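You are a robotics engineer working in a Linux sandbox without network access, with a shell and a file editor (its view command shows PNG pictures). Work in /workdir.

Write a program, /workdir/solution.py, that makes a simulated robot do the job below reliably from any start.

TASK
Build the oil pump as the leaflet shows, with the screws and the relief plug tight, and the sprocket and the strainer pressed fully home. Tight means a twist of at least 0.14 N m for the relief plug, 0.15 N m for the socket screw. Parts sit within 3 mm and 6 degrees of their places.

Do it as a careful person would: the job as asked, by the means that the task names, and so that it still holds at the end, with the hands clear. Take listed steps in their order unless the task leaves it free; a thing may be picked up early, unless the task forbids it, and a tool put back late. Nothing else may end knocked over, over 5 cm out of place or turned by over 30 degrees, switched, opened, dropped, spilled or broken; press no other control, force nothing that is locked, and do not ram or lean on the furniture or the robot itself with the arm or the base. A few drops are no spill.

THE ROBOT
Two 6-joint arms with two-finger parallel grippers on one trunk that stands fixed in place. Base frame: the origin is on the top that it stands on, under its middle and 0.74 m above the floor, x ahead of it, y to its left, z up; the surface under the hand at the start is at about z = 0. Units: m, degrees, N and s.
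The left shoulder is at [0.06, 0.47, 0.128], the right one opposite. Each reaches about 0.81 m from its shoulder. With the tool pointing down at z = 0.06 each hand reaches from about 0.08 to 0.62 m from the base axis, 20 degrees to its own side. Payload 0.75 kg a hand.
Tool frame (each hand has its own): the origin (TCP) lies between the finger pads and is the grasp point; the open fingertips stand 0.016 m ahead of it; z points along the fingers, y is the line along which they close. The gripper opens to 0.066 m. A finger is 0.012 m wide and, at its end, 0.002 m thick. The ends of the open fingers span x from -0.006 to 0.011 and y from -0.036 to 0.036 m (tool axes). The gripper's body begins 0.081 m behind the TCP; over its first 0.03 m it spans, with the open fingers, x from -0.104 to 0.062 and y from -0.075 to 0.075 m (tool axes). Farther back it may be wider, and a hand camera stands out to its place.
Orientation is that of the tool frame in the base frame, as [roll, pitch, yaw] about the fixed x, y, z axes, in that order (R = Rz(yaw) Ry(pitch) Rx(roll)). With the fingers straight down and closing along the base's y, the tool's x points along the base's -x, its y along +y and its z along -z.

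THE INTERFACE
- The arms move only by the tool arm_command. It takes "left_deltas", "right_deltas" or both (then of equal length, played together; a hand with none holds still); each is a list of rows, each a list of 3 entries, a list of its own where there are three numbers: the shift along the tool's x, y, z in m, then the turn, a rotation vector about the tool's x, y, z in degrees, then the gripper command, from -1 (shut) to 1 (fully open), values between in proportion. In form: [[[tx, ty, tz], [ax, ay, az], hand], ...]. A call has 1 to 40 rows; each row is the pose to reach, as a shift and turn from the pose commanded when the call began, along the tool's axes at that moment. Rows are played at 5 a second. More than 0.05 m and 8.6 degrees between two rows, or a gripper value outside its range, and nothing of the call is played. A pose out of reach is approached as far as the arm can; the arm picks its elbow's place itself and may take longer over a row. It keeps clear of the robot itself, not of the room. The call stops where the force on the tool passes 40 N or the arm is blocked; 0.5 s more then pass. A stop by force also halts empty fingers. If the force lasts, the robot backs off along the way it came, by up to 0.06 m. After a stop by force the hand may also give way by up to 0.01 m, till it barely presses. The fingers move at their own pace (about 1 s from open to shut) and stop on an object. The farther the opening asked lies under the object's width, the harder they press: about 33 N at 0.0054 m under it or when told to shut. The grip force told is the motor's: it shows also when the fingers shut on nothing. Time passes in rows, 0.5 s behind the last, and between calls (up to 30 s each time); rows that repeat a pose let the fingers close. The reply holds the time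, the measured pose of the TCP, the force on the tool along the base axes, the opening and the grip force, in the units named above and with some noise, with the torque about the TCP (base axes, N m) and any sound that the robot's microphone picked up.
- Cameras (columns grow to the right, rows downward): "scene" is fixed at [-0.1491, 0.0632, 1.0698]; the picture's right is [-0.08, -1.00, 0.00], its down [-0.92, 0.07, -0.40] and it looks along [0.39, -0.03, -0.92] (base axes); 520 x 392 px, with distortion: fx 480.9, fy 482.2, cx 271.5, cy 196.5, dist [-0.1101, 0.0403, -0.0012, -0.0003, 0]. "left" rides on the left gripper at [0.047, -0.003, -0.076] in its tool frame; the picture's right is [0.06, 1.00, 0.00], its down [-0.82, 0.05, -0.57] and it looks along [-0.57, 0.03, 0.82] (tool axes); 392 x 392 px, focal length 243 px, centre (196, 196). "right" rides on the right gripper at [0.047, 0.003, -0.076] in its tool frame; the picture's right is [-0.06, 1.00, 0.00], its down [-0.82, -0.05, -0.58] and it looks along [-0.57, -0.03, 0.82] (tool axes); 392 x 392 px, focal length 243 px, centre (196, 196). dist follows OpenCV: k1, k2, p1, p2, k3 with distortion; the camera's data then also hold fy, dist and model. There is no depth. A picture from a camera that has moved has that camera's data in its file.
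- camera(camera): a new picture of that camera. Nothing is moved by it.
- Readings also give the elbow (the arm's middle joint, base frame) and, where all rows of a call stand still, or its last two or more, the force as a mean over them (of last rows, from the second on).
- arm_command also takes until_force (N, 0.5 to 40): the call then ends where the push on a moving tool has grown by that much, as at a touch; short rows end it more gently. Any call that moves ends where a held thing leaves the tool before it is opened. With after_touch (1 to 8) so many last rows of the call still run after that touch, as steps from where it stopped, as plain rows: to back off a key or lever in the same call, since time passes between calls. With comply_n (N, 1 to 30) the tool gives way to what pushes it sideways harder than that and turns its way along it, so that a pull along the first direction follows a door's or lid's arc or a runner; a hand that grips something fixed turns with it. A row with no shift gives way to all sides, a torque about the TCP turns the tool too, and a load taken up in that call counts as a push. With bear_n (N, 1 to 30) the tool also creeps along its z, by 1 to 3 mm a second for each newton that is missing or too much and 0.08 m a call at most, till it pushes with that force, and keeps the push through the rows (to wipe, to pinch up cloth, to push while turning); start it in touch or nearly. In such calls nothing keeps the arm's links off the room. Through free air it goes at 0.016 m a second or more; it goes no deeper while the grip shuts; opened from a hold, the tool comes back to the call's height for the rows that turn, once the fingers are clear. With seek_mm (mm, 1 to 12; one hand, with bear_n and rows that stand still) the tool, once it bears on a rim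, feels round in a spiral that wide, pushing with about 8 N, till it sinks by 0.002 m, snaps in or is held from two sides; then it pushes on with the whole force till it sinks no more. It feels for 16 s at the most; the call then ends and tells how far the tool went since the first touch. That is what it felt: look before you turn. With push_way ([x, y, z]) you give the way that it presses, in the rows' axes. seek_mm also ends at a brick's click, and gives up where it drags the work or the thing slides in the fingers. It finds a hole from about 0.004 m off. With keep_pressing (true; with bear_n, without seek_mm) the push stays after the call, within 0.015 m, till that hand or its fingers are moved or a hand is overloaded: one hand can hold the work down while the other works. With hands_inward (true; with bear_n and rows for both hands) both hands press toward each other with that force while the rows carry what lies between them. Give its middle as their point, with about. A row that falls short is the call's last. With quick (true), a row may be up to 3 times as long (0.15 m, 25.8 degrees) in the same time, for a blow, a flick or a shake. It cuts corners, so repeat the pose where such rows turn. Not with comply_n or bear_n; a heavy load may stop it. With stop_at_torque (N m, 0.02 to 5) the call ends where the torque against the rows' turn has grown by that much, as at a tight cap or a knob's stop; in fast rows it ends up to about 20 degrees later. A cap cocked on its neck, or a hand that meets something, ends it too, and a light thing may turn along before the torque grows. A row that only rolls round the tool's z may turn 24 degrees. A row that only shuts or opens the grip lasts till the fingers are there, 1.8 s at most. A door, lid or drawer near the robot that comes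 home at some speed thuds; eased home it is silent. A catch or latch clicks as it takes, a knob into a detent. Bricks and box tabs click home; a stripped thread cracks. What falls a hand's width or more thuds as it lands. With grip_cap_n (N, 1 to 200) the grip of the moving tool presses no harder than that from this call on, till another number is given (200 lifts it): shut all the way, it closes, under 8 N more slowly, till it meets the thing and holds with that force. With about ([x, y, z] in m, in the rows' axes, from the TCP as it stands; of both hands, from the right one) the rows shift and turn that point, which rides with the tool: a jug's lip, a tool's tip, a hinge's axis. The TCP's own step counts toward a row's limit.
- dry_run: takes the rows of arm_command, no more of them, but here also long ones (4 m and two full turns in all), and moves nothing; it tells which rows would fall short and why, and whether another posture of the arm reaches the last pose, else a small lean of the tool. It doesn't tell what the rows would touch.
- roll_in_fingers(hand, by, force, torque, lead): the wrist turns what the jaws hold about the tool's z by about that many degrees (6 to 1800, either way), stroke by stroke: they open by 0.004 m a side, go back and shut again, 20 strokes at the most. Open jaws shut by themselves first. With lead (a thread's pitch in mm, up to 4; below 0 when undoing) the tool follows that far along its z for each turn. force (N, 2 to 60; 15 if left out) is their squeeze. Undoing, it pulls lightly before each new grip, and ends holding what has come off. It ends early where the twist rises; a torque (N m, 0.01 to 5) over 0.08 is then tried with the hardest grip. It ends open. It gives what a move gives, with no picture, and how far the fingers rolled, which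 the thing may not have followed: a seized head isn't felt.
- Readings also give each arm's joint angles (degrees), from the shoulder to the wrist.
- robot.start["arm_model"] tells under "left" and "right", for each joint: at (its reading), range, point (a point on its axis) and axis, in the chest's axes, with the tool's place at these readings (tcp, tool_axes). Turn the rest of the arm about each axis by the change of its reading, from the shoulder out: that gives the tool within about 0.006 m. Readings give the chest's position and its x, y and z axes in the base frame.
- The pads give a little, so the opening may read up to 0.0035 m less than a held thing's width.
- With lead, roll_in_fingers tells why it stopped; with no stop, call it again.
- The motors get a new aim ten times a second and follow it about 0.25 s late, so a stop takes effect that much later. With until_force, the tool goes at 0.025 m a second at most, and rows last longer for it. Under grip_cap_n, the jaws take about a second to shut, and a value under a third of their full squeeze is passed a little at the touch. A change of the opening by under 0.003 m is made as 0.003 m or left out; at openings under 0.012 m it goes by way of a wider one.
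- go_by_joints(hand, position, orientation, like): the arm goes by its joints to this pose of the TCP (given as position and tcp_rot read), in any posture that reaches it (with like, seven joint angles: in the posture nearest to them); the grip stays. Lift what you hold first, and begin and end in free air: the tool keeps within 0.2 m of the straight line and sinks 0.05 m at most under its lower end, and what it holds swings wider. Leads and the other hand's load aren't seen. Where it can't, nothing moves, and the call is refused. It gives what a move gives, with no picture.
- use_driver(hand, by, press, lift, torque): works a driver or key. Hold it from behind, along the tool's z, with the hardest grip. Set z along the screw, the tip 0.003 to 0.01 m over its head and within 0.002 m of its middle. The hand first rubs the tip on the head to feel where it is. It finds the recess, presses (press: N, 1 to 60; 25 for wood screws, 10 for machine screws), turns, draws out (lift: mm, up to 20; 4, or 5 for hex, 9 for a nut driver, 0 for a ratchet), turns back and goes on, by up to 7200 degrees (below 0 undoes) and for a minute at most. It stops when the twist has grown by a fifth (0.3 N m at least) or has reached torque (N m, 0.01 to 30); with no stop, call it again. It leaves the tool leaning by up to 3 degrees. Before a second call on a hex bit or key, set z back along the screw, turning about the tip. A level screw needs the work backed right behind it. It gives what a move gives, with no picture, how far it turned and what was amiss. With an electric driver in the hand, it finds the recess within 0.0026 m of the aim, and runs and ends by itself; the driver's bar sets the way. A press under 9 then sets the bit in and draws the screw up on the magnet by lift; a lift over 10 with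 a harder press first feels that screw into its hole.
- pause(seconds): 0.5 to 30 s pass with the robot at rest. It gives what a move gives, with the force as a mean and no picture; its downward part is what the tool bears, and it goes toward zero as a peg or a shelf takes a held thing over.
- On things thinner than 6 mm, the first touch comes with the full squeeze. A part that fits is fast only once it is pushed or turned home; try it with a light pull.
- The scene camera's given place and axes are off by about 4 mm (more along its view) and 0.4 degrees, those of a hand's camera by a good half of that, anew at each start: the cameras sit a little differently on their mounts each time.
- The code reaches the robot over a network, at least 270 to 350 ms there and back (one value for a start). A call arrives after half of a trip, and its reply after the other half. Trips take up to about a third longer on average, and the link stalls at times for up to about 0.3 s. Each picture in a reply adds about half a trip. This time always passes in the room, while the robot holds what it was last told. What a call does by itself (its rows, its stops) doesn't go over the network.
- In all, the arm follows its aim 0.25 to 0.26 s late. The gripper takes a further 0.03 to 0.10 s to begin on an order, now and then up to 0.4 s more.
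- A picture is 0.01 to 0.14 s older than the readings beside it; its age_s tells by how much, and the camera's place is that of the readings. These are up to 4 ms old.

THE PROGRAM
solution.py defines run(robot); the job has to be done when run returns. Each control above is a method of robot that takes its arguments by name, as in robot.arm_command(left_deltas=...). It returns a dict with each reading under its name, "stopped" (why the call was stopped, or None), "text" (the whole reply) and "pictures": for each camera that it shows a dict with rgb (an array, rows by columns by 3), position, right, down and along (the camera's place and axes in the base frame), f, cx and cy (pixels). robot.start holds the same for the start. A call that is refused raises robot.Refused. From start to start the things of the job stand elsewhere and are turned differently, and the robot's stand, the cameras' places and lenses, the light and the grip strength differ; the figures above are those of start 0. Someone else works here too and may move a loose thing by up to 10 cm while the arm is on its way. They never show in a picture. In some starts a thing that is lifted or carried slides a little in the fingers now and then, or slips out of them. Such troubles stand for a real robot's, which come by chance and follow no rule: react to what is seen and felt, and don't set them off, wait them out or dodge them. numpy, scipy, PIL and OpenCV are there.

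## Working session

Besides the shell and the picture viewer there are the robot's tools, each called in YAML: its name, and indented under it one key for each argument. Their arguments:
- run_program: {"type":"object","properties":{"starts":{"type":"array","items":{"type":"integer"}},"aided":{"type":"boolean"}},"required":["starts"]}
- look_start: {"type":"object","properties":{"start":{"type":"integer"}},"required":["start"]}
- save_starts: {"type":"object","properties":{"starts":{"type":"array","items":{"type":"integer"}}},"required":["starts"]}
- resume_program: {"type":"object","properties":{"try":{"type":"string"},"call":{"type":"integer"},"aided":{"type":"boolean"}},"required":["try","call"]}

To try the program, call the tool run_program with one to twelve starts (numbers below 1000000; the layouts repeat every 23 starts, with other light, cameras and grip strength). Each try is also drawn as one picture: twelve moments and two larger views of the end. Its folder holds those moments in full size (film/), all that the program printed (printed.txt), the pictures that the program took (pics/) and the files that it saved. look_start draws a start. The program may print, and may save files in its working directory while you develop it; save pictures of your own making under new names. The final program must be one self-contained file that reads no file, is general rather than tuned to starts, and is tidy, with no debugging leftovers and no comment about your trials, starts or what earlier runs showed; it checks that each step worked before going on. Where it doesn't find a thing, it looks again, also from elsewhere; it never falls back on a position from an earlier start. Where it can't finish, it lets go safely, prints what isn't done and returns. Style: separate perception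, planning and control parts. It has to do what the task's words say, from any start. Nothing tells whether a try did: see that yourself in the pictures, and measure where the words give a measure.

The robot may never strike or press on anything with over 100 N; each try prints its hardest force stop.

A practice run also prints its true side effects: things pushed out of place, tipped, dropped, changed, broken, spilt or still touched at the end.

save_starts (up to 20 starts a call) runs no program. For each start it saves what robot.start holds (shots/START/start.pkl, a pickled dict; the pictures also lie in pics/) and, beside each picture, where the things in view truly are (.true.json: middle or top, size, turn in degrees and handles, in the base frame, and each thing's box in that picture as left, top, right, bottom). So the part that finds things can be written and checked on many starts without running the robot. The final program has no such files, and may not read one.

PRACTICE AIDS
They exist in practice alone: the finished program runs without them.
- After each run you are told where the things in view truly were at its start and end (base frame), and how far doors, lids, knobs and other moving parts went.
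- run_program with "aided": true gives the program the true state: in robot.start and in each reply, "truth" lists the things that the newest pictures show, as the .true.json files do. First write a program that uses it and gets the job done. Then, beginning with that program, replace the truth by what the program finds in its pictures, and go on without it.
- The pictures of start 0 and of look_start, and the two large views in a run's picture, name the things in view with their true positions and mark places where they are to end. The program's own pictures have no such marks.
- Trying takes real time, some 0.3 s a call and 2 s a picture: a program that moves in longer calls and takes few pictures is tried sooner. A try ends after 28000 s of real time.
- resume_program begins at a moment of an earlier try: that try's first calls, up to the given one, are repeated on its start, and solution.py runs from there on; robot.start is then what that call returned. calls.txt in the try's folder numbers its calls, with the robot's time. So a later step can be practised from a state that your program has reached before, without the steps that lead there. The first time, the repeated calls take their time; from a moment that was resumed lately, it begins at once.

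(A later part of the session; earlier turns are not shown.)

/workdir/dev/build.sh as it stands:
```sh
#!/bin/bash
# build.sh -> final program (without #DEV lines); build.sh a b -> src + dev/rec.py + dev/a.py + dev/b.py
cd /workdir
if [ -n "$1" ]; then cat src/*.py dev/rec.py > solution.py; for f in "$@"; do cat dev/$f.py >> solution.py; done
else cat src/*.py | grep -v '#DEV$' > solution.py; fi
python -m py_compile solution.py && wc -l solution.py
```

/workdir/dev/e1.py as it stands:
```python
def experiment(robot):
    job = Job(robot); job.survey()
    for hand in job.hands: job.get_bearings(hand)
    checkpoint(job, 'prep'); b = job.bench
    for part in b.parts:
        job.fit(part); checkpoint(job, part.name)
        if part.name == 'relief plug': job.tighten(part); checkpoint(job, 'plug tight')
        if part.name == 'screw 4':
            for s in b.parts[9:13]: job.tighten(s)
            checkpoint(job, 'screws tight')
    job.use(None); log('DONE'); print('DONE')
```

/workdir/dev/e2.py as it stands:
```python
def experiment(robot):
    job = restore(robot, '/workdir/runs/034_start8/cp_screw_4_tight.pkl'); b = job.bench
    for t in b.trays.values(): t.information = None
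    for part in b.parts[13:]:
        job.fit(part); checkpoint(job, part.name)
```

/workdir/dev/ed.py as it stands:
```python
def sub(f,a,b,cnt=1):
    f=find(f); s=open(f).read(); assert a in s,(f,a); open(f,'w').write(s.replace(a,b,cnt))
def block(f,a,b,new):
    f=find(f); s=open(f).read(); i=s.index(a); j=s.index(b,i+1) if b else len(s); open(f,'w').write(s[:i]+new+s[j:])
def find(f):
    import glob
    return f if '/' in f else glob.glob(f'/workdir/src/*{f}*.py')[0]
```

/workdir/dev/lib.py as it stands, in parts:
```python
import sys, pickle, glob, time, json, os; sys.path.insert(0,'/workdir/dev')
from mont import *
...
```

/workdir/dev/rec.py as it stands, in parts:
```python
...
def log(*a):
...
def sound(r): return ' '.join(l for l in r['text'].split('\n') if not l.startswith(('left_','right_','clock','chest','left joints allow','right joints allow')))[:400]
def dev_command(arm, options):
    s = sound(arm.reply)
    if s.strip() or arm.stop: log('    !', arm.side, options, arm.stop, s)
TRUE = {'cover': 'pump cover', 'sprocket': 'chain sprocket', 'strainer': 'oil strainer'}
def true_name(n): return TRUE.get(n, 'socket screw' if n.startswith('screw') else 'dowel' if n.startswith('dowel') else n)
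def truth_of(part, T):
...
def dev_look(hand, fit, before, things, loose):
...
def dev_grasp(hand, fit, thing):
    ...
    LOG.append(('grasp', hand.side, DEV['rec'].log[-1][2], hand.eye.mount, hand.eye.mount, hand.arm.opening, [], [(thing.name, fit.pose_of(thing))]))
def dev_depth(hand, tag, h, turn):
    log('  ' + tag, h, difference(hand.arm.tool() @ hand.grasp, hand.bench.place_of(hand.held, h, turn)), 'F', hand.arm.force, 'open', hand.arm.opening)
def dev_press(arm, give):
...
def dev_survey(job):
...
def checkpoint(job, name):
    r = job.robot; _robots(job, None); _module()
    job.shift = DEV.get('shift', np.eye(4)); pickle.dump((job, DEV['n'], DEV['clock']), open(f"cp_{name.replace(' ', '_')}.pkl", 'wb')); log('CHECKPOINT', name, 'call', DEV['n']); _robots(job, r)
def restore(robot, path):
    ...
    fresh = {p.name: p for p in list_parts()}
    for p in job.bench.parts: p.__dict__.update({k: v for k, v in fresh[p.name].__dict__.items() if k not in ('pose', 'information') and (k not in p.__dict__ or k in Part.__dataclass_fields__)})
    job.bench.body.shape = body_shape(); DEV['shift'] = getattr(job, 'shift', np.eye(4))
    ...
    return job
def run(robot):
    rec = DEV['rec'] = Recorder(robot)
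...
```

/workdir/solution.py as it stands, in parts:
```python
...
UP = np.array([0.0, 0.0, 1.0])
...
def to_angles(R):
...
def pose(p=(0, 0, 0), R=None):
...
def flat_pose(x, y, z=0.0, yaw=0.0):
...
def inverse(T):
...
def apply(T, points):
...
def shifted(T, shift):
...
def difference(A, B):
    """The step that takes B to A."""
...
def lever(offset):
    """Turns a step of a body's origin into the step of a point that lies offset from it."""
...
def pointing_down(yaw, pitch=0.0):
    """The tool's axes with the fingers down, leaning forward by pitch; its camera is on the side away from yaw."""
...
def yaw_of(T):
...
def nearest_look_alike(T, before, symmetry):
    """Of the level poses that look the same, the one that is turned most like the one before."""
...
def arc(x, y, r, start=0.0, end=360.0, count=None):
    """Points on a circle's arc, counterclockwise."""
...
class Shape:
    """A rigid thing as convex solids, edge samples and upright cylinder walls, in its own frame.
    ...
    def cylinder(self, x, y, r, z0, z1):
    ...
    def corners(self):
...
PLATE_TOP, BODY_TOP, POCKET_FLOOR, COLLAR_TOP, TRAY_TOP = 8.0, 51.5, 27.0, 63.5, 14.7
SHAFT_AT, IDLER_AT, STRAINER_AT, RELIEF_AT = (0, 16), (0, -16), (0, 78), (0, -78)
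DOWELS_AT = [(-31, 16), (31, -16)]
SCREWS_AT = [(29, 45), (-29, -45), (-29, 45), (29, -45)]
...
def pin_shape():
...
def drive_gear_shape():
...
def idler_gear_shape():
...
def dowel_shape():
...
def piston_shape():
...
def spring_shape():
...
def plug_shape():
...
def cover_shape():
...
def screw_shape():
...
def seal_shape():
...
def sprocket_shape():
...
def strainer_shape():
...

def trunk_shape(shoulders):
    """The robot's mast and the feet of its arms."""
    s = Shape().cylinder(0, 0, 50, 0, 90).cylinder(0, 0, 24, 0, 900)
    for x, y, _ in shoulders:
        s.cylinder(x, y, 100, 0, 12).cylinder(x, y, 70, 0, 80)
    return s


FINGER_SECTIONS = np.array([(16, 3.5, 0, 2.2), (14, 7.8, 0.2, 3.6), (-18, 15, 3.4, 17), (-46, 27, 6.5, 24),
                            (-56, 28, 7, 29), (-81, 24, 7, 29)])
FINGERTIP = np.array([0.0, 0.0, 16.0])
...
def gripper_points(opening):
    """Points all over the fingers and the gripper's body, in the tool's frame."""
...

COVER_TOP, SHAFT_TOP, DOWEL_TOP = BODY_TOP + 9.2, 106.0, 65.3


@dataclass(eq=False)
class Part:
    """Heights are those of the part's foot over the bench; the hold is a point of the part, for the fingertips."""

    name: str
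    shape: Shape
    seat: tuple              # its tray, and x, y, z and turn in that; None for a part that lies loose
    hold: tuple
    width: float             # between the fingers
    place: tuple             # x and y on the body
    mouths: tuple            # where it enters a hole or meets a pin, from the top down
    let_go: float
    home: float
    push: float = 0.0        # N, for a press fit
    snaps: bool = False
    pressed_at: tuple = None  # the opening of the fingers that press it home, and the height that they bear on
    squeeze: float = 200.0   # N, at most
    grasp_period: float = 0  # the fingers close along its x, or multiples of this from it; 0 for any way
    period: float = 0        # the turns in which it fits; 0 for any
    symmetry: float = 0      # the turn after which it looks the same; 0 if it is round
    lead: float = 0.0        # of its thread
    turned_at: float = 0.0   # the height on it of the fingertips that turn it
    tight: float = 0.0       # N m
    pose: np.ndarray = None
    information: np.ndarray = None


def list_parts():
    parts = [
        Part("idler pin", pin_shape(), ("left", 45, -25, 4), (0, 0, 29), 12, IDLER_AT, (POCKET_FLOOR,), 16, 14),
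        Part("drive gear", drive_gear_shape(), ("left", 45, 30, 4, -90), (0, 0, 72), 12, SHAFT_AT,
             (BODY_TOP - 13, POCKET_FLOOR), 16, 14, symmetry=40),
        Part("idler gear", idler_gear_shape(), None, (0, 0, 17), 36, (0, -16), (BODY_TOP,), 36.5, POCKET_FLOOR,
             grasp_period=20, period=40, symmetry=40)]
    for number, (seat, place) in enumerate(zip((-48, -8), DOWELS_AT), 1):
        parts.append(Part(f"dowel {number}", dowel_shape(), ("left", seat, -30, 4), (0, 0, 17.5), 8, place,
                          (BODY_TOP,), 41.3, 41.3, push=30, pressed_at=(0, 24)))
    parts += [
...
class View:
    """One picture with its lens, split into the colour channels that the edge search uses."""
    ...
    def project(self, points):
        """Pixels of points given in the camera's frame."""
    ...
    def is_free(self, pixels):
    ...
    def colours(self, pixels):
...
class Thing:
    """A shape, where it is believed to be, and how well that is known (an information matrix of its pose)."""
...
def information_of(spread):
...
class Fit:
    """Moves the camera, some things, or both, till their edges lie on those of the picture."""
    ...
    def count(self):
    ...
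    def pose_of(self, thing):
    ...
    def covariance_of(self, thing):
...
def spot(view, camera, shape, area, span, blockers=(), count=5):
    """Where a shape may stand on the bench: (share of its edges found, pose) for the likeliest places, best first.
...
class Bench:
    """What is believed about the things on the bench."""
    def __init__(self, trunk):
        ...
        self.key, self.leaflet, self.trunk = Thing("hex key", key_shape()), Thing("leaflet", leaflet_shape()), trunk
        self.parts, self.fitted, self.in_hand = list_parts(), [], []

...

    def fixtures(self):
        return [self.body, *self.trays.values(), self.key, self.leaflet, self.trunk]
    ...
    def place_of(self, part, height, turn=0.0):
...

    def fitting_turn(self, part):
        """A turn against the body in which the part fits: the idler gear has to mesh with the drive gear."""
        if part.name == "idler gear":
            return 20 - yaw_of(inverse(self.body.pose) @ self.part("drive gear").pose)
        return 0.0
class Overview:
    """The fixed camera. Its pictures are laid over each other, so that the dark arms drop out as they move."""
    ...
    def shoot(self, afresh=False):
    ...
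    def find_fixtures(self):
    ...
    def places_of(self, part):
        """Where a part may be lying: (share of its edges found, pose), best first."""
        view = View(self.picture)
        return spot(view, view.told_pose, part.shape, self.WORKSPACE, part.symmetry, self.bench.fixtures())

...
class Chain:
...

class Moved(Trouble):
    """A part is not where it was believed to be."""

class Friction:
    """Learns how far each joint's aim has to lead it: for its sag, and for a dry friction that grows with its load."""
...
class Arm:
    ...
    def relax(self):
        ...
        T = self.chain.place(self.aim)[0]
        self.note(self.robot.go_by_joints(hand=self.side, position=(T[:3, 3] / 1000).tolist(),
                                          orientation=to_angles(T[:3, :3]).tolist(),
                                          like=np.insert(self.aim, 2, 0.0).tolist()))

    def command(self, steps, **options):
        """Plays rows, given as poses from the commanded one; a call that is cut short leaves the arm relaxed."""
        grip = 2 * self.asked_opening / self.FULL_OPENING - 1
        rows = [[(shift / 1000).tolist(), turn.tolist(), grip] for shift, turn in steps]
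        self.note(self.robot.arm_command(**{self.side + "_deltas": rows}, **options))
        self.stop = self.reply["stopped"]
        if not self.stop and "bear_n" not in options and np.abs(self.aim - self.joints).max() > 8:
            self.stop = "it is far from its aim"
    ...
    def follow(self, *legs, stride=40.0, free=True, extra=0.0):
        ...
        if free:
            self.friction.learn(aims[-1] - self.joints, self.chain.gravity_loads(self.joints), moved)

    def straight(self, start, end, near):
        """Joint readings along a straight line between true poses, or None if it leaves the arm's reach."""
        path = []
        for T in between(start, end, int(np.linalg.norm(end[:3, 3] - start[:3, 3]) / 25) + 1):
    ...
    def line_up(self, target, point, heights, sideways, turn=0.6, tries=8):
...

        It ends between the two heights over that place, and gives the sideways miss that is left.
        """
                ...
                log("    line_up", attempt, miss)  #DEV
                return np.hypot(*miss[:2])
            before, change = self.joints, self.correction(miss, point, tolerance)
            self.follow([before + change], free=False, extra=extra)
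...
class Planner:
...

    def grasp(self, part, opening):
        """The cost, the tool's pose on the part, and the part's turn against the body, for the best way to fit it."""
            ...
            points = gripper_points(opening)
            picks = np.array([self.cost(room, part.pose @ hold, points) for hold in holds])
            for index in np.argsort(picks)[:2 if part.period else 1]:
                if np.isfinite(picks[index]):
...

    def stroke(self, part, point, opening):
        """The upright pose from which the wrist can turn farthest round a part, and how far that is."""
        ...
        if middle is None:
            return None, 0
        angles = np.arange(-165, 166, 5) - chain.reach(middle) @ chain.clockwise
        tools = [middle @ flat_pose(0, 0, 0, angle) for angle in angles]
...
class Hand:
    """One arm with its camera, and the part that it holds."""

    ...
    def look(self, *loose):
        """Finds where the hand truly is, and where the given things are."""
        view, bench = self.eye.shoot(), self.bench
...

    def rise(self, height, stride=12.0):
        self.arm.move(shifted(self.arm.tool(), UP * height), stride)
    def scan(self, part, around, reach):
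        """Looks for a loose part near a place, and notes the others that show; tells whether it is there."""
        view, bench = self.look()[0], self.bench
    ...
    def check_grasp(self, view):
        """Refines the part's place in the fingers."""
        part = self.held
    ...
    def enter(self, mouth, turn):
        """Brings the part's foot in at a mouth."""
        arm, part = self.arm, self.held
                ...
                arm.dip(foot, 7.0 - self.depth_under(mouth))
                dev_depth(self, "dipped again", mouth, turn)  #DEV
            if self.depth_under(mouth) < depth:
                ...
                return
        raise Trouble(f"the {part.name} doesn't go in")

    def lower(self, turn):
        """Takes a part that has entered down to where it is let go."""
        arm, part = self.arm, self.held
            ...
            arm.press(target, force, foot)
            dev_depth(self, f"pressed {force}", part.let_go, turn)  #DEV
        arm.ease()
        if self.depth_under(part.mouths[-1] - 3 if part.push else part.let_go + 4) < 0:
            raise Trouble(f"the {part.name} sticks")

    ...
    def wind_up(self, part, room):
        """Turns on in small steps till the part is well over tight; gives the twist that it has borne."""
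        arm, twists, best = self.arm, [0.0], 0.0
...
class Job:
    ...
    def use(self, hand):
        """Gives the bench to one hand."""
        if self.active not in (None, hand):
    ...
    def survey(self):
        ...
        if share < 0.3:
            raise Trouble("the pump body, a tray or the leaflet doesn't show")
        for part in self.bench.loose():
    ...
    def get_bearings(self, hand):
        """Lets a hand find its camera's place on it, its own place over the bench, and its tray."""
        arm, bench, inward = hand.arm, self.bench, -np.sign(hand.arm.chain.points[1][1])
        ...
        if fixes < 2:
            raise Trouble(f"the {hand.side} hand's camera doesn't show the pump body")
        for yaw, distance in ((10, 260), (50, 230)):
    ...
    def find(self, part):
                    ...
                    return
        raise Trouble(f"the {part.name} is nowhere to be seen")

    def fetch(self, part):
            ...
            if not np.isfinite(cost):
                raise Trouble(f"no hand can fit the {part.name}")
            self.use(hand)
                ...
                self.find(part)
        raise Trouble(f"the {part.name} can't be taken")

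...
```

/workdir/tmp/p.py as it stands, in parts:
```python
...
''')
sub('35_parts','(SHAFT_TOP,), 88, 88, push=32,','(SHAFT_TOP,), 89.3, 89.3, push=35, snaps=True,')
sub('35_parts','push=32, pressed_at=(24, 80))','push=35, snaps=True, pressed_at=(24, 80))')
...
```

```bash
cd /workdir && cp -r src tmp/src_037
python - <<'E'
import sys; sys.path.insert(0,'/workdir/dev')
from ed import *
# --- things / parts
block('30_things','def trunk_shape','FINGER_SECTIONS','''def trunk_shape(shoulders):
    """The robot's mast and the feet of its arms, with the room that the robot keeps round them."""
    s = Shape().cylinder(0, 0, 55, 0, 80).cylinder(0, 0, 35, 0, 900)
    for x, y, _ in shoulders:
        s.cylinder(x, y, 100, 0, 12).cylinder(x, y, 88, 0, 175)
    return s


''')
block('35_parts','COVER_TOP, SHAFT_TOP',None,'''COVER_TOP, SHAFT_TOP, DOWEL_TOP = BODY_TOP + 9.2, 106.0, 65.3
SEATED, LOOSE, HELD, PLACED, STUCK = "in its seat", "loose", "held", "in its place", "stuck over its place"


@dataclass(eq=False)
class Part:
    """Heights are those of the part's foot over the bench; the hold is a point of the part, for the fingertips."""

    name: str
    shape: Shape
    seat: tuple               # its tray, and x, y, z and turn in that; None for a part that lies loose
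    hold: tuple
    width: float              # between the fingers
    place: tuple              # x and y on the body
    mouths: tuple             # where it enters a hole or meets a pin, from the top down
    let_go: float
    home: float
    pressed_at: tuple = None  # the opening of the fingers that press it home, and the height where they end
    push: float = 0.0         # N, for a press fit
    snaps: bool = False
    squeeze: float = 200.0    # N, at most
    grasp_period: float = 0   # the fingers close along its x, or multiples of this from it; 0 for any way
    period: float = 0         # the turns in which it fits; 0 for any
    symmetry: float = 0       # the turn after which it looks the same; 0 if it is round
    lead: float = 0.0         # of its thread
    turned_at: float = 0.0    # the height on it of the fingertips that turn it
    tight: float = 0.0        # N m

    def __post_init__(self):
        self.where = SEATED if self.seat else LOOSE
        self.pose = self.information = None
        self.height = self.shape.corners()[:, 2].max()
        self.sinks = self.pressed_at is not None and self.pressed_at[1] > self.home + self.height + 2
        self.failed_holds = []


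def list_parts():
    parts = [
        Part("idler pin", pin_shape(), ("left", 45, -25, 4), (0, 0, 29), 12, IDLER_AT, (POCKET_FLOOR,), 16, 14, (0, 51)),
        Part("drive gear", drive_gear_shape(), ("left", 45, 30, 4, -90), (0, 0, 72), 12, SHAFT_AT,
             (BODY_TOP - 13, POCKET_FLOOR), 16, 14, (0, SHAFT_TOP), symmetry=40),
        Part("idler gear", idler_gear_shape(), None, (0, 0, 17), 36, IDLER_AT, (BODY_TOP,), 36.5, POCKET_FLOOR,
             (16, BODY_TOP), grasp_period=20, period=40, symmetry=40)]
    for number, (seat, place) in enumerate(zip((-48, -8), DOWELS_AT), 1):
        parts.append(Part(f"dowel {number}", dowel_shape(), ("left", seat, -30, 4), (0, 0, 17.5), 8, place,
                          (BODY_TOP,), 41.3, 41.3, (0, DOWEL_TOP), push=30))
    parts += [
        Part("relief piston", piston_shape(), ("right", 20, 36, 4), (0, 0, 17), 14, RELIEF_AT, (COLLAR_TOP,), 49, 14,
             (0, COLLAR_TOP)),
        Part("relief spring", spring_shape(), ("right", 20, 0, 4), (0, 0, 16), 12, RELIEF_AT, (COLLAR_TOP,), 50, 36,
             (0, COLLAR_TOP), squeeze=10),
        Part("relief plug", plug_shape(), ("right", -30, -38, 9, -60), (0, 0, 11), 24, RELIEF_AT, (COLLAR_TOP,), 62, 58,
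             grasp_period=60, symmetry=60, lead=1.35, turned_at=11, tight=0.14),
        Part("cover", cover_shape(), None, (*SHAFT_AT, 14), 27.5, (0, 0), (SHAFT_TOP, DOWEL_TOP), BODY_TOP + 0.5,
             BODY_TOP, (16, BODY_TOP + 26.7), grasp_period=180, period=360, symmetry=360)]
    for number, (seat, place) in enumerate(zip(((-48, 36), (-14, 36), (-48, 0), (-14, 0)), SCREWS_AT), 1):
        parts.append(Part(f"screw {number}", screw_shape(), ("right", *seat, 4), (0, 0, 21.5), 13, place,
                          (COVER_TOP,), BODY_TOP - 2, 42, lead=1.25, turned_at=23.5, tight=0.15))
    return parts + [
        Part("shaft seal", seal_shape(), None, (0, 0, 2.5), 24, SHAFT_AT, (SHAFT_TOP,), 79.4, 79.4, (16, 88.4), push=22),
        Part("sprocket", sprocket_shape(), None, (0, 0, 8), 25.6, SHAFT_AT, (SHAFT_TOP,), 89.3, 89.3, (16, 107.3),
             push=35, snaps=True, symmetry=20),
        Part("strainer", strainer_shape(), ("left", -45, 30, 4), (0, 0, 69), 50, STRAINER_AT, (BODY_TOP,), 38, 38,
             (24, 118), push=35, snaps=True)]


''')
block('55_bench','        self.parts, self.fitted','    def fixtures','''        self.parts = list_parts()

    def part(self, name):
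        return next(p for p in self.parts if p.name == name)

    def seat_parts(self):
        """Puts the parts that come in the trays into their seats."""
        self.key.pose = self.trays["right"].pose @ flat_pose(52, -38)
        for part in self.parts:
            if part.where == SEATED:
                part.pose = self.trays[part.seat[0]].pose @ flat_pose(*part.seat[1:])

    def standing(self):
        return [p for p in self.parts if p.pose is not None and p.where != HELD]

    def landmarks(self):
        """The things whose places are known well."""
        sides = [side for side, tray in self.trays.items() if tray.information is None]
        parts = [p for p in self.parts if p.where == PLACED or (p.where == SEATED and p.seat[0] in sides)]
        return [self.body] + [self.trays[side] for side in sides] + parts

    def loose(self):
        return [p for p in self.parts if p.where == LOOSE]

''')
sub('55_bench','''    def fitting_turn(self, part):''','''    def turn_of(self, T):
        return yaw_of(inverse(self.body.pose) @ T)

    def fitting_turn(self, part):''')
sub('55_bench','20 - yaw_of(inverse(self.body.pose) @ self.part("drive gear").pose)','20 - self.turn_of(self.part("drive gear").pose)')
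block('57_overview','        view = View(self.picture)\n        return spot',None,'''        view, bench = View(self.picture), self.bench
        blockers = [bench.body, *bench.trays.values(), bench.leaflet]
        return spot(view, view.told_pose, part.shape, self.WORKSPACE, part.symmetry, blockers)

    def darkness(self, point):
        """How dark the picture is round a point of the bench, as where the robot hides it."""
        view = View(self.picture)
        around = point + np.stack(np.meshgrid(*[np.linspace(-80, 80, 9)] * 2, [0]), -1).reshape(-1, 3)
        pixels = view.project(apply(inverse(view.told_pose), around))
        return np.mean((view.colours(pixels).max(1) < 0.6 * np.median(view.rgb)) | ~view.is_free(pixels))


''')
# --- arm
block('65_arm','class Moved','class Friction','')
block('65_arm','        self.note(self.robot.go_by_joints','    def command','''        try:
            self.note(self.robot.go_by_joints(hand=self.side, position=(T[:3, 3] / 1000).tolist(),
                                              orientation=to_angles(T[:3, :3]).tolist(),
                                              like=np.insert(self.aim, 2, 0.0).tolist()))
        except self.robot.Refused:
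            self.note(self.robot.pause(seconds=0.5))

''')
sub('65_arm','''        if not self.stop and "bear_n" not in options''','''        if not self.stop and "out of reach" in self.reply["text"]:
            self.stop = "a pose is out of its reach"
        if not self.stop and "bear_n" not in options''')
sub('65_arm','''self.chain.gravity_loads(self.joints), moved)
''','''self.chain.gravity_loads(self.joints), moved)
            if np.abs(self.joints - here).max() > 1.2:
                log("    off its aim", self.joints - here)  #DEV
                self.relax()
''')
sub('65_arm','''It ends between the two heights over that place, and gives the sideways miss that is left.''','''It ends between the two heights over that place, and gives the miss that is left.''')
sub('65_arm','return np.hypot(*miss[:2])\n','return np.linalg.norm(miss[:3])\n')
# --- planner
sub('70_planner','''            picks = np.array([self.cost(room, part.pose @ hold, points) for hold in holds])
''','''            picks = np.array([self.cost(room, part.pose @ hold, points) + self.distrust(part, hold) for hold in holds])
''')
sub('70_planner','''    def grasp(self, part, opening):''','''    def distrust(self, part, hold):
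        """A cost for holds like those that have failed with this arm."""
        return sum(3.0 for side, failed in part.failed_holds
                   if side == self.arm.side and np.linalg.norm(difference(hold, failed)[3:]) < 20)

    def grasp(self, part, opening):''')
sub('70_planner','''    def stroke(self, part, point, opening):''','''    def free_spot(self, part, grasp):
        """The tool's pose for standing a held part on the bench, clear of everything."""
        room, shoulder, options = self.room(), self.arm.chain.points[1], []
        points = np.vstack([gripper_points(Arm.FULL_OPENING)[::3], apply(grasp, part.shape.corners() + 25 * UP)])
        for radius, bearing in itertools.product((220, 270, 320, 370), range(-100, 1, 12)):
            spot_at = self.beside_shoulder(radius, bearing, 0)[:3, 3]
            around = spot_at + np.c_[arc(0, 0, 30 + np.abs(part.shape.corners()[:, :2]).max(), count=24), np.full(24, 2.5)]
            if room.gaps(np.vstack([around, spot_at + 2.5 * UP]), np.ones(25)).min() > 1:
                for turn in range(0, 360, 45):
                    tool = flat_pose(*spot_at, turn) @ inverse(grasp)
                    away = np.linalg.norm(spot_at - self.bench.body.pose[:3, 3])
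                    options.append((self.cost(room, tool, points) + away / 150, tool))
        cost, tool = min(options, key=lambda option: option[0], default=(np.inf, None))
        if not np.isfinite(cost):
            raise Trouble(f"there is no room to put the {part.name} down")
        return tool

    def stroke(self, part, point, opening):''')
sub('70_planner','room, shoulder, options = self.room(), self.arm.chain.points[1], []','room, options = self.room(), []')
sub('70_planner','''            return None, 0
''','''            raise Trouble(f"the {self.arm.side} arm can't reach the {part.name}")
''')
E
cat > src/80_hand.py <<'E'
# ---------------------------------------------------------------------------------------------------------
# Control: what one hand can do
# ---------------------------------------------------------------------------------------------------------

class Hand:
    """One arm with its camera, and the part that it holds."""

    SPARE_OPENING = 14.0

    def __init__(self, robot, side, bench):
        self.arm, self.bench, self.side = Arm(robot, side), bench, side
        self.eye, self.planner = Eye(robot, self.arm), Planner(self.arm, bench)
        self.held = self.grasp = self.turn = None

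    def look(self, *loose, without=None):
        """Finds where the hand truly is, and where the given things are."""
        self.check_hold()
        view, bench = self.eye.shoot(), self.bench
        things = [t for t in bench.landmarks() if t not in loose and t is not without] + list(loose)
        blockers = [bench.key] + [p for p in bench.standing() if p not in things]
        if self.held:
            blockers.append(Thing("held", self.held.shape, self.arm.tool() @ self.grasp))
        before = self.arm.tool()  #DEV
        fit = self.eye.fix(view, things, loose, blockers)
        dev_look(self, fit, before, things, loose)  #DEV
        return view, fit

    def grips(self, part):
        return part.width - 4 < self.arm.opening < part.width + 4

    def check_hold(self):
        if self.held and not self.grips(self.held):
            raise Trouble(f"the {self.held.name} has slipped out of the fingers")

    def travel(self, goal, opening=None):
        if opening:
            self.arm.asked_opening = min(opening, Arm.FULL_OPENING)
        load = apply(self.grasp, self.held.shape.corners()[::3]) if self.held else np.zeros((0, 3))
        self.arm.follow(*self.planner.route(goal, load))

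    def rise(self, height, stride=12.0, free=True):
        self.arm.move(shifted(self.arm.tool(), UP * height), stride, free)

    def back_off(self):
        """Gets clear after a trouble, and notes a part that is gone from the fingers."""
        arm, part = self.arm, self.held
        arm.relax()
        if not (part and self.grips(part)) and arm.asked_opening == 0:
            arm.grip(arm.opening + 8)
        tool = arm.tool()
        way_up = [joints for z, joints in self.planner.column(tool, arm.joints) if z < min(tool[2, 3] + 90, 200)]
        if part and arm.asked_opening:
            self.let_go(LOOSE)
            part.pose = flat_pose(*part.pose[:2, 3])
        if way_up[1:]:
            arm.follow(way_up[1:], stride=8.0, free=False)

    # Taking parts and putting them down

    def scan(self, part, around, reach):
        """Looks for a loose part near a place, and notes the others that show; tells whether it is there."""
        view, bench = self.look()[0], self.bench
        camera, area = self.eye.camera()[0], around[:2] + np.outer((-1, 1), (reach, reach))
        seen = False
        for other in bench.loose():
            found = spot(view, camera, other.shape, area, other.symmetry, bench.fixtures(), 3)
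            dev_scan(other, found, other is part)  #DEV
            if found and found[0][0] > 0.55:
                other.pose = nearest_look_alike(found[0][1], other.pose, other.symmetry)
                seen |= other is part
        return seen

    def refine(self, part):
        """Looks again at a loose part that is about to be taken; tells whether it is still there."""
        part.information = information_of([4, 4, 0.2, 0.1, 0.1, 3])
        fit = self.look(part)[1]
        if fit and fit.share(part) > 0.4:
            part.pose = fit.pose_of(part)
        return fit and fit.share(part) > 0.4

    def pick(self, part, hold):
        """Takes a part with the tool at the given pose in its frame; gives False if it isn't where it was."""
        arm, planned, over = self.arm, part.pose, part.height - part.hold[2]
        self.travel(shifted(part.pose @ hold, UP * (over + 40)), part.width + self.SPARE_OPENING)
        if part.where != LOOSE:
            self.look()
        elif not self.scan(part, part.pose[:3, 3], 110) or np.abs(difference(part.pose, planned)).max() > 12:
            return False
        arm.move(shifted(part.pose @ hold, UP * (over + 4)))
        if part.where != LOOSE:
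            self.look()
        elif not self.refine(part):
            return False
        if arm.line_up(shifted(part.pose @ hold, UP * over), FINGERTIP, (1, 7), 2.0, 2.0) > 4:
            raise Trouble(f"the fingers don't get over the {part.name}")
        arm.move(shifted(part.pose @ hold, UP * 0.3), 6.0)
        if arm.line_up(part.pose @ hold, FINGERTIP, (-0.7, 0.9), 0.7, 1.0, 5) > 3:
            raise Trouble(f"the fingers don't get round the {part.name}")
        before = inverse(arm.tool()) @ part.pose  #DEV
        arm.grip(0, grip_cap_n=part.squeeze)
        log("  gripped", part.name, arm.opening, "moved", difference(inverse(arm.tool()) @ part.pose, before))  #DEV
        if not self.grips(part):
            raise Trouble(f"the fingers have missed the {part.name}")
        self.grasp = inverse(arm.tool()) @ part.pose
        self.grasp[1, 3] -= apply(self.grasp, part.hold)[1]
        depth = part.mouths[0] - part.pose[2, 3] if part.where == STUCK else 0
        self.held, part.where = part, HELD
        arm.relax()
        self.expect_new_load()
        self.rise(16 + max(depth - 10, 0), 5.0, free=False)
        self.rise(25)
        return True

    def expect_new_load(self):
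        self.arm.friction.expect_change(0.1)
        self.arm.calibration.expect_change()

    def let_go(self, where):
        part, self.held = self.held, None
        part.pose, part.where = self.arm.tool() @ self.grasp, where
        self.expect_new_load()

    def release(self, where):
        """Opens the fingers and rises clear of the part."""
        part = self.held
        self.check_hold()
        self.let_go(where)
        self.arm.grip(self.arm.opening + 7)
        self.rise(part.height - part.hold[2] + 30, 8.0)

    def put_down(self):
        """Stands the held part on a free spot of the bench."""
        part, tool = self.held, self.planner.free_spot(self.held, self.grasp)
        self.travel(shifted(tool, UP * 25))
        self.look()
        self.arm.move(shifted(tool, UP * 3), 5.0, free=False)
        self.arm.press(tool, 3, self.grasp[:3, 3])
        self.arm.ease()
        self.release(LOOSE)
        part.pose = flat_pose(*part.pose[:2, 3], 0, yaw_of(part.pose))

    # Fitting a held part

    def check_grasp(self, view):
        """Refines the part's place in the fingers."""
        part = self.held
        thing = Thing(part.name, part.shape, self.grasp)
        to_hold = lever(self.grasp[:3, :3] @ part.hold)
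        turn = 3.0 if part.period else 0.3
        thing.information = to_hold.T @ information_of([0.6, 0.15, 0.4, 0.5, 0.7, turn]) @ to_hold
        fit = Fit(view, self.eye.mount, [thing], None, [thing]).run((8, 6, 4, 3, 2, 2))
        dev_grasp(self, fit, thing)  #DEV
        if fit.share() > 0.45 and fit.count() > 12:
            self.grasp = fit.pose_of(thing)

    def depth_under(self, height):
        return height - apply(inverse(self.bench.body.pose), (self.arm.tool() @ self.grasp)[:3, 3])[2]

    def tool_for(self, height):
        return self.bench.place_of(self.held, height, self.turn) @ inverse(self.grasp)

    def insert(self):
        """Carries the held part to its place, brings it in and lets go."""
        part, bench = self.held, self.bench
        self.arm.sounds.clear()
        self.travel(self.tool_for(part.mouths[0] + 25))
        self.check_grasp(self.look()[0])
        for mouth in part.mouths:
            self.enter(mouth)
        self.lower()
        self.release(PLACED)
        part.pose = bench.place_of(part, part.let_go if part.lead else part.home, bench.turn_of(part.pose))

    def enter(self, mouth):
        """Brings the part's foot in at a mouth."""
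        arm, part = self.arm, self.held
        depth = min(2.2, mouth - part.let_go - 2.5)
        for attempt in range(4):
            arm.move(self.tool_for(mouth + 3), 6.0, free=mouth == part.mouths[0] and not attempt)
            view = self.look()[0]
            if mouth == part.mouths[0]:
                self.check_grasp(view)
            foot = apply(self.grasp, (*part.hold[:2], 0))
            arm.line_up(self.tool_for(mouth), foot, (1.2, 3.5), 0.35, 0.5 if part.period else 3.0)
            arm.dip(foot, 5.5 - self.depth_under(mouth))
            dev_depth(self, "dipped", mouth)  #DEV
            if abs(self.depth_under(mouth) - 0.3) > 0.9 and self.depth_under(mouth) < depth:
                arm.dip(foot, 7.0 - self.depth_under(mouth))
                dev_depth(self, "dipped again", mouth)  #DEV
            if self.depth_under(mouth) < depth:
                arm.bear(6, seek=3)
                dev_depth(self, "sought", mouth)  #DEV
            if self.depth_under(mouth) >= depth:
                return
        raise Trouble(f"the {part.name} doesn't go in")

    def lower(self):
        """Takes a part that has entered down to where it is let go."""
        arm, part = self.arm, self.held
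        target, foot = self.tool_for(part.let_go), self.grasp[:3, 3]
        arm.move(target, 4.0, free=False)
        dev_depth(self, "lowered", part.let_go)  #DEV
        for force in (4, 8, 13, 18, 22) if part.push else (4, 8):
            if self.depth_under(part.let_go) > (-0.3 if part.push else -1.5) or arm.has_heard("snap"):
                break
            arm.press(target, force, foot)
            dev_depth(self, f"pressed {force}", part.let_go)  #DEV
        arm.ease()
        if self.depth_under(part.mouths[-1] - 3 if part.push else part.let_go + 4) < 0:
            raise Trouble(f"the {part.name} sticks")

    # Checking a part in its place

    def measure(self, part):
        """How much higher than expected a part shows in its place, or None if it doesn't show; notes its turn."""
        view, bench, fits = self.look(without=part)[0], self.bench, []
        camera, others = self.eye.camera()[0], [t for t in bench.landmarks() if t is not part]
        for rise in np.arange(0, part.mouths[0] + 3 - part.pose[2, 3], 4):
            thing = Thing(part.name, part.shape, shifted(part.pose, UP * rise), (0.3, 0.3, 2.0, 0.3, 0.3, 4.0))
            fit = Fit(view, camera, [thing], None, [thing], others).run((5, 3, 2, 2))
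            fits.append((fit.count() / max(fit.expected[part.name], 25), fit.pose_of(thing)))
        share, seen = max(fits, key=lambda item: item[0])
        log("  measured", part.name, [(round(s, 2), round(float(T[2, 3] - part.pose[2, 3]), 1)) for s, T in fits][:8], truth_of(part, seen))  #DEV
        if share < 0.45:
            return None
        part.pose = flat_pose(*part.pose[:3, 3], yaw_of(seen))
        return seen[2, 3] - part.pose[2, 3]

    def press_home(self, part, rise):
        """Presses a part that stands too high by about the rise; gives how far above their end the fingertips stay."""
        arm, (opening, height) = self.arm, part.pressed_at
        point = apply(self.bench.place_of(part, height, self.bench.turn_of(part.pose)), (*part.hold[:2], 0))
        cost, tool = self.planner.upright_over(point, opening, part)
        rise = max(part.home + part.height + rise - height, 0)
        self.travel(shifted(tool, UP * (rise + 30)))
        arm.grip(opening, grip_cap_n=200)
        self.look(without=part)
        arm.move(shifted(tool, UP * (rise + 8)), 6.0)
        arm.line_up(shifted(tool, UP * rise), FINGERTIP, (5, 9), 0.6, 3.0, 5)
        arm.sounds.clear()
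        for force in [f for f in (6, 14, 22, 29) if f < part.push] + [part.push or 5]:
            arm.press(tool, force, FINGERTIP)
            log("  tips", force, difference(arm.tool(), tool), "F", arm.force, arm.has_heard("snap"))  #DEV
            if arm.has_heard("snap") or arm.tool()[2, 3] < tool[2, 3] - 3:
                break
        left = arm.tool()[2, 3] - tool[2, 3]
        arm.ease()
        arm.move(shifted(tool, UP * (rise + 30)), 8.0)
        return left


class Turner:
    """Runs a threaded part down and tightens it with the fingers of one hand."""

    def __init__(self, hand, part):
        self.hand, self.arm, self.bench, self.part = hand, hand.arm, hand.bench, part
        self.opening = part.width * (1.16 if part.grasp_period else 1) + 4.5
        self.first, self.room = hand.planner.stroke(part, self.grip_point(part.home), self.opening)

    def grip_point(self, height):
        return self.bench.place_of(self.part, max(height, self.part.home) + self.part.turned_at)[:3, 3]

    def stroke(self):
        """The tool's pose at the start of a stroke, with the fingers on flats if there are any, and its angle."""
        part, period = self.part, self.part.grasp_period
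        start = pose(self.grip_point(part.pose[2, 3] - 0.5) + FINGERTIP, self.first[:3, :3])
        if not period:
            return start, self.room
        ahead = (yaw_of(start @ pose(R=pointing_down(0))) + 90 - yaw_of(part.pose) + 5) % period - 5
        return start @ flat_pose(0, 0, 0, ahead), (self.room - ahead) // period * period

    def come_down(self, start):
        """Goes up clear of the head, turns back there, and comes down round it."""
        hand, arm = self.hand, self.arm
        arm.grip(self.opening)
        if arm.tool()[2, 3] < start[2, 3] + 10:
            hand.rise(start[2, 3] + 14 - arm.tool()[2, 3], 6.0, free=False)
        arm.follow([hand.planner.joints_at(shifted(start, UP * 13))])
        hand.look()
        arm.move(start, 6.0)

    def take_head(self, start, afresh):
        for _ in range(3):
            if afresh:
                self.come_down(start)
            if self.arm.line_up(start, FINGERTIP, (-0.5, 0.5), 0.7, 3.0, 5) < 2:
                self.arm.grip(0, grip_cap_n=200)
                if self.hand.grips(self.part):
                    return
            afresh = True
        raise Trouble(f"the fingers don't get hold of the {self.part.name}")

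    def wind_up(self, room):
        """Turns on in small steps till the part is well over tight; gives the twist that it has borne."""
        arm, twists, best, gripped = self.arm, [0.0], 0.0, self.arm.tool()
        for _ in range(int(min(room, 70) / 4.5)):
            walked = np.linalg.norm(difference(arm.tool(), gripped)[:2])
            if best > self.part.tight + 0.1 or walked > 4 or not arm.roll(4.5):
                break
            twists.append(arm.twist)
            best = max(best, np.mean(twists[-2:]))
        log("     wound", np.array(twists[1:]), "open", arm.opening, "walked", (inverse(arm.tool()) @ gripped)[:3, 3])  #DEV
        arm.relax()
        return best

    def run(self):
        """Gives the twist that the part is tightened with."""
        hand, arm, part, twists = self.hand, self.arm, self.part, [0.0]
        hand.travel(shifted(self.stroke()[0], UP * 45), self.opening)
        hand.look()
        seated, afresh = part.pose[2, 3] <= part.home, True
        for _ in range(int(360 * ((part.pose[2, 3] - part.home) / part.lead + 3) / max(self.room - 60, 60)) + 6):
            start, span = self.stroke()
            self.take_head(start @ flat_pose(-2 * (seated and not part.grasp_period), 0), afresh)
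            before = arm.joints @ arm.chain.clockwise
            if seated:
                twists.append(self.wind_up(span))
                seated, afresh = max(twists) > 0.12, True
            else:
                seated = afresh = not arm.roll(span, stop_at_torque=0.1)
            turned = arm.joints @ arm.chain.clockwise - before
            height = max(part.pose[2, 3] - turned / 360 * part.lead, part.home)
            part.pose = self.bench.place_of(part, height, self.bench.turn_of(part.pose) - turned)
            log("  stroke", turned, "open", arm.opening, "twist", arm.twist, "z", height)  #DEV
            arm.grip(self.opening)
            if max(twists) > part.tight + 0.1 - 0.012 * np.sum(np.array(twists) > 0.12) or len(twists) > 6:
                break
            if not afresh:
                arm.roll(-turned)
                log("  back", arm.twist)  #DEV
        hand.rise(45)
        return max(twists)


E
cat > src/90_job.py <<'E'
# ---------------------------------------------------------------------------------------------------------
# The job
# ---------------------------------------------------------------------------------------------------------

class Job:
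    TRIES = 6

    def __init__(self, robot):
        self.robot, self.bench = robot, Bench(None)
        self.overview = Overview(robot, self.bench)
        self.hands = [Hand(robot, side, self.bench) for side in ("left", "right")]
        self.bench.trunk = Thing("robot", trunk_shape([hand.arm.chain.points[1] for hand in self.hands]))
        self.active = None

    def steps(self):
        """The steps in the leaflet's order: (what it does, how, with what)."""
        steps = [("find the things on the bench", self.survey)]
        steps += [(f"find the {hand.side} hand's place", self.get_bearings, hand) for hand in self.hands]
        for _, alike in itertools.groupby(self.bench.parts, lambda part: part.lead):
            alike = list(alike)
            steps += [(f"fit the {part.name}", self.fit, part) for part in alike]
            steps += [(f"tighten the {part.name}", self.tighten, part) for part in alike if part.lead]
        return steps

    def do(self):
        """Does the steps; gives those that are not done."""
        steps = self.steps()
        while steps and self.persist(*steps[0][1:]):
            dev_step(self, steps[0][0], len(self.steps()) - len(steps))  #DEV
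            steps.pop(0)
        self.persist(self.clear_hands)
        return [step[0] for step in steps]

    def persist(self, step, *things):
        """Tries a step till it works, each time from the state that the last try has left."""
        for attempt in range(self.TRIES):
            try:
                if attempt and self.active:
                    self.active.back_off()
                if attempt > 1 and self.active and self.active.held:
                    self.active.put_down()
                step(*things)
                return True
            except (Trouble, self.robot.Refused) as trouble:
                print(f"trouble: {trouble}")
                dev_trouble(self, trouble)  #DEV
        return False

    def rest_pose(self, hand):
        return hand.planner.beside_shoulder(215, -20, 240)

    def use(self, hand):
        """Gives the bench to one hand."""
        if self.active not in (None, hand):
            self.active.travel(self.rest_pose(self.active))
        self.active = hand

    def clear_hands(self):
        if self.active:
            self.active.back_off()
            if self.active.held:
                self.active.put_down()
        self.use(None)

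    def survey(self):
        """Finds the things on the bench with the fixed camera, moving the arms out of its view."""
        for hand in self.hands:
            hand.arm.relax()
        for radius, bearing in ((215, -20), (340, 0), (215, -20)):
            for hand in self.hands:
                hand.arm.follow([hand.arm.chain.reach(hand.planner.beside_shoulder(radius, bearing, 240))])
            self.overview.shoot()
            if bearing < 0 and (share := self.overview.find_fixtures()) > 0.5:
                break
        if share < 0.3:
            raise Trouble("the pump body, a tray or the leaflet doesn't show")
        for part in self.bench.loose():
            part.pose = next((T for share, T in self.overview.places_of(part) if share > 0.45), None)
        dev_survey(self)  #DEV

    def get_bearings(self, hand):
        """Lets a hand find its camera's place on it, its own place over the bench, and its tray."""
        arm, bench, inward = hand.arm, self.bench, -np.sign(hand.arm.chain.points[1][1])
        self.use(hand)
        arm.follow([arm.chain.reach(pose((150, -300 * inward, 200), pointing_down(0, -20)))])
        for opening in (25, 66):
            arm.grip(opening)
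            hand.eye.learn_mount()
        body, tray, fixes = apply(bench.body.pose, (0, 0, 40)), bench.trays[hand.side], 0
        for yaw, distance in ((50, 270), (95, 200), (20, 240), (70, 220)):
            if fixes < 2 and hand.go_to_see(body, distance, yaw * inward):
                fixes += hand.look()[1] is not None
        if fixes < 2:
            raise Trouble(f"the {hand.side} hand's camera doesn't show the pump body")
        for yaw, distance in ((10, 260), (50, 230), (30, 280), (75, 250)):
            if fixes < 4 and hand.go_to_see((body + tray.pose[:3, 3]) / 2, distance, yaw * inward):
                fit = hand.look(tray)[1]
                if fit and fit.share(tray) > 0.4:
                    tray.pose, tray.information = fit.pose_of(tray), np.linalg.inv(fit.covariance_of(tray))
                    fixes += 1
        if fixes < 3:
            raise Trouble(f"the {hand.side} hand's camera doesn't show its tray")
        tray.information = None
        bench.seat_parts()
        dev_survey(self)  #DEV

    def places_to_look(self, part):
        """Where it was, where the fixed camera suspects it, and then all over the bench, the hidden places first."""
        if part.pose is not None:
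            yield part.pose[:3, 3]
        self.use(None)
        self.overview.shoot(afresh=True)
        yield from [T[:3, 3] for share, T in self.overview.places_of(part)[:3] if share > 0.28]
        grid = [np.array([x, y, 0.0]) for x in (70, 220, 380) for y in range(-380, 501, 145)]
        yield from sorted(grid, key=lambda point: -self.overview.darkness(point))

    def find(self, part):
        for place in self.places_to_look(part):
            hand = self.hands[int(place[1] < self.bench.body.pose[1, 3] - 80)]
            outward = place - hand.arm.chain.points[1]
            if np.linalg.norm(outward[:2]) > 110:
                self.use(hand)
                bearing = np.degrees(np.arctan2(outward[1], outward[0]))
                if hand.go_to_see(place, 200, bearing) and hand.scan(part, place, 160):
                    return
        raise Trouble(f"the {part.name} is nowhere to be seen")

    def fetch(self, part):
        """Takes a part with the hand that fits it best."""
        for attempt in range(4):
            if part.pose is None or attempt:
                self.find(part)
            plans = [(*hand.planner.grasp(part, part.width + Hand.SPARE_OPENING), hand) for hand in self.hands]
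            cost, hold, turn, hand = min(plans, key=lambda plan: plan[0])
            log(part.name, hand.side, "cost", cost, "hold", None if hold is None else to_angles(hold[:3, :3]), "turn", turn)  #DEV
            if not np.isfinite(cost):
                continue
            self.use(hand)
            try:
                if hand.pick(part, hold):
                    hand.turn = turn
                    return
            except Trouble:
                part.failed_holds.append((hand.side, hold))
                raise
        raise Trouble(f"the {part.name} can't be taken")

    def fit(self, part):
        """Puts a part in its place and makes sure that it is home."""
        if part.where not in (HELD, PLACED):
            self.fetch(part)
        if part.where == HELD:
            self.active.insert()
        rise = self.active.measure(part)
        if part.snaps and self.active.arm.has_heard("snap") or part.lead:
            return
        if not part.push and (part.sinks if rise is None else abs(rise) < 2.5):
            return
        self.use(self.hands[0])
        left = self.active.press_home(part, rise or 0.0)
        log("OVER", part.name, left)  #DEV
        if left < -3 and not part.sinks:
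            part.where, part.pose = LOOSE, flat_pose(*part.pose[:2, 3])
            raise Trouble(f"the {part.name} isn't in its place")
        if left > (0.8 if part.snaps else 1.8) and not self.active.arm.has_heard("snap"):
            if left > 4 and not part.push:
                part.where, part.pose = STUCK, shifted(part.pose, UP * (part.pressed_at[1] + left - part.height - part.home))
            raise Trouble(f"the {part.name} stays {left:.1f} mm over its place")

    def tighten(self, part):
        self.use(self.hands[0])
        twist = Turner(self.active, part).run()
        log("TWIST", part.name, twist)  #DEV
        if twist < part.tight + 0.045:
            raise Trouble(f"the {part.name} has borne only {twist:.2f} N m")


def run(robot):
    left = Job(robot).do()
    print("Not done: " + "; ".join(left) if left else "The oil pump is built.")
E
python - <<'E'
import sys; sys.path.insert(0,'/workdir/dev')
from ed import *
sub('80_hand','''    def rise(self''','''    def go_to_see(self, point, distance, yaw):
        """Brings the camera before a point; tells whether there is a way to."""
        viewpoint = self.planner.view(point, self.eye.mount, distance, yaw)
        if viewpoint is not None:
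            self.travel(viewpoint, Arm.FULL_OPENING)
        return viewpoint is not None

    def rise(self''')
f='/workdir/dev/rec.py'
sub(f,"def dev_depth(hand, tag, h, turn):","def dev_scan(p, found, sought):\n    if sought or (found and found[0][0] > 0.45): log('  scan', p.name, [round(s, 2) for s, _ in found], found[0][1][:2, 3] if found else '', truth_of(p, found[0][1]) if found else '')\ndef dev_step(job, name, k): job.done = k + 1; checkpoint(job, name)\ndef dev_trouble(job, t): log('TROUBLE', str(t)[:160], [f.name for f in traceback.extract_tb(t.__traceback__)][1:])\ndef dev_depth(hand, tag, h):")
sub(f,"hand.bench.place_of(hand.held, h, turn)","hand.bench.place_of(hand.held, h, hand.turn)")
sub(f,"""    s = sound(arm.reply)
""","""    s = sound(arm.reply)
    if s.startswith('stops so far'): s = ''
""")
sub(f,"""f"cp_{name.replace(' ', '_')}.pkl\"""","""f"cp_{job.done:02d}.pkl\"""")
sub(f,"log('CHECKPOINT', name, 'call', DEV['n'])","log('CHECKPOINT', job.done, name, 'call', DEV['n'])")
sub(f,"if k not in ('pose', 'information') and","if k not in ('pose', 'information', 'where', 'failed_holds') and")
sub(f,"def run(robot):","final_run = run\ndef run(robot):")
open('/workdir/dev/e1.py','w').write("def experiment(robot): final_run(robot); log('END')\n")
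open('/workdir/dev/e2.py','w').write('''def experiment(robot):
    job = restore(robot, RESUME); all_steps = job.steps; first = job.done
    steps = all_steps()[first:LAST]
    for k, step in enumerate(steps, first):
        if not job.persist(*step[1:]): print('FAILED', step[0]); break
        dev_step(job, step[0], k)
    else: print('OK')
''')
E
dev/build.sh e1 && python -m pyflakes solution.py 2>/dev/null | head; python - <<'E'
exec(open('/workdir/dev/lib.py').read())
st,L=pickle.load(open('/workdir/runs/037_start5/rec.pkl','rb'))
class R: start=st
job=Job(R); print([s[0] for s in job.steps()], [p.name for p in job.bench.parts if p.sinks])
b=job.bench; b.body.pose=flat_pose(205,45); b.trays['left'].pose=flat_pose(205,270); b.trays['right'].pose=flat_pose(205,-190); b.leaflet.pose=flat_pose(340,105,0,8); b.seat_parts()
for n,xy in (('idler pin',0),('drive gear',0)): p=b.part(n); p.where=PLACED; p.pose=b.place_of(p,p.home)
p=b.part('idler gear')
for xy in ((60,337),(60,350),(100,360)):
    p.pose=flat_pose(*xy,0,-66); t=time.time(); c,h,turn=job.hands[0].planner.grasp(p,50); print(xy,c,None if h is None else to_angles((p.pose@h)[:3,:3]),time.time()-t)
p.pose=flat_pose(60,337,0,-66); c,h,turn=job.hands[0].planner.grasp(p,50);p.where=HELD
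t=time.time(); print(job.hands[0].planner.free_spot(p,inverse(h))[:3,3],job.hands[1].planner.free_spot(p,inverse(h))[:3,3],time.time()-t)
E
```

```text
2077 solution.py
['find the things on the bench', "find the left hand's place", "find the right hand's place", 'fit the idler pin', 'fit the drive gear', 'fit the idler gear', 'fit the dowel 1', 'fit the dowel 2', 'fit the relief piston', 'fit the relief spring', 'fit the relief plug', 'tighten the relief plug', 'fit the cover', 'fit the screw 1', 'fit the screw 2', 'fit the screw 3', 'fit the screw 4', 'tighten the screw 1', 'tighten the screw 2', 'tighten the screw 3', 'tighten the screw 4', 'fit the shaft seal', 'fit the sprocket', 'fit the strainer'] ['relief piston', 'relief spring']
(60, 337) 4.57688456140621 [180. -14.  44.] 0.4560225009918213
(60, 350) 8.108614875123969 [180. -24.  84.] 0.5511126518249512
(100, 360) 15.589783440116666 [180. -24. 144.] 0.47812676429748535
[ 76.64 101.63  32.52] [  76.13 -101.79   32.52] 0.8718419075012207
```

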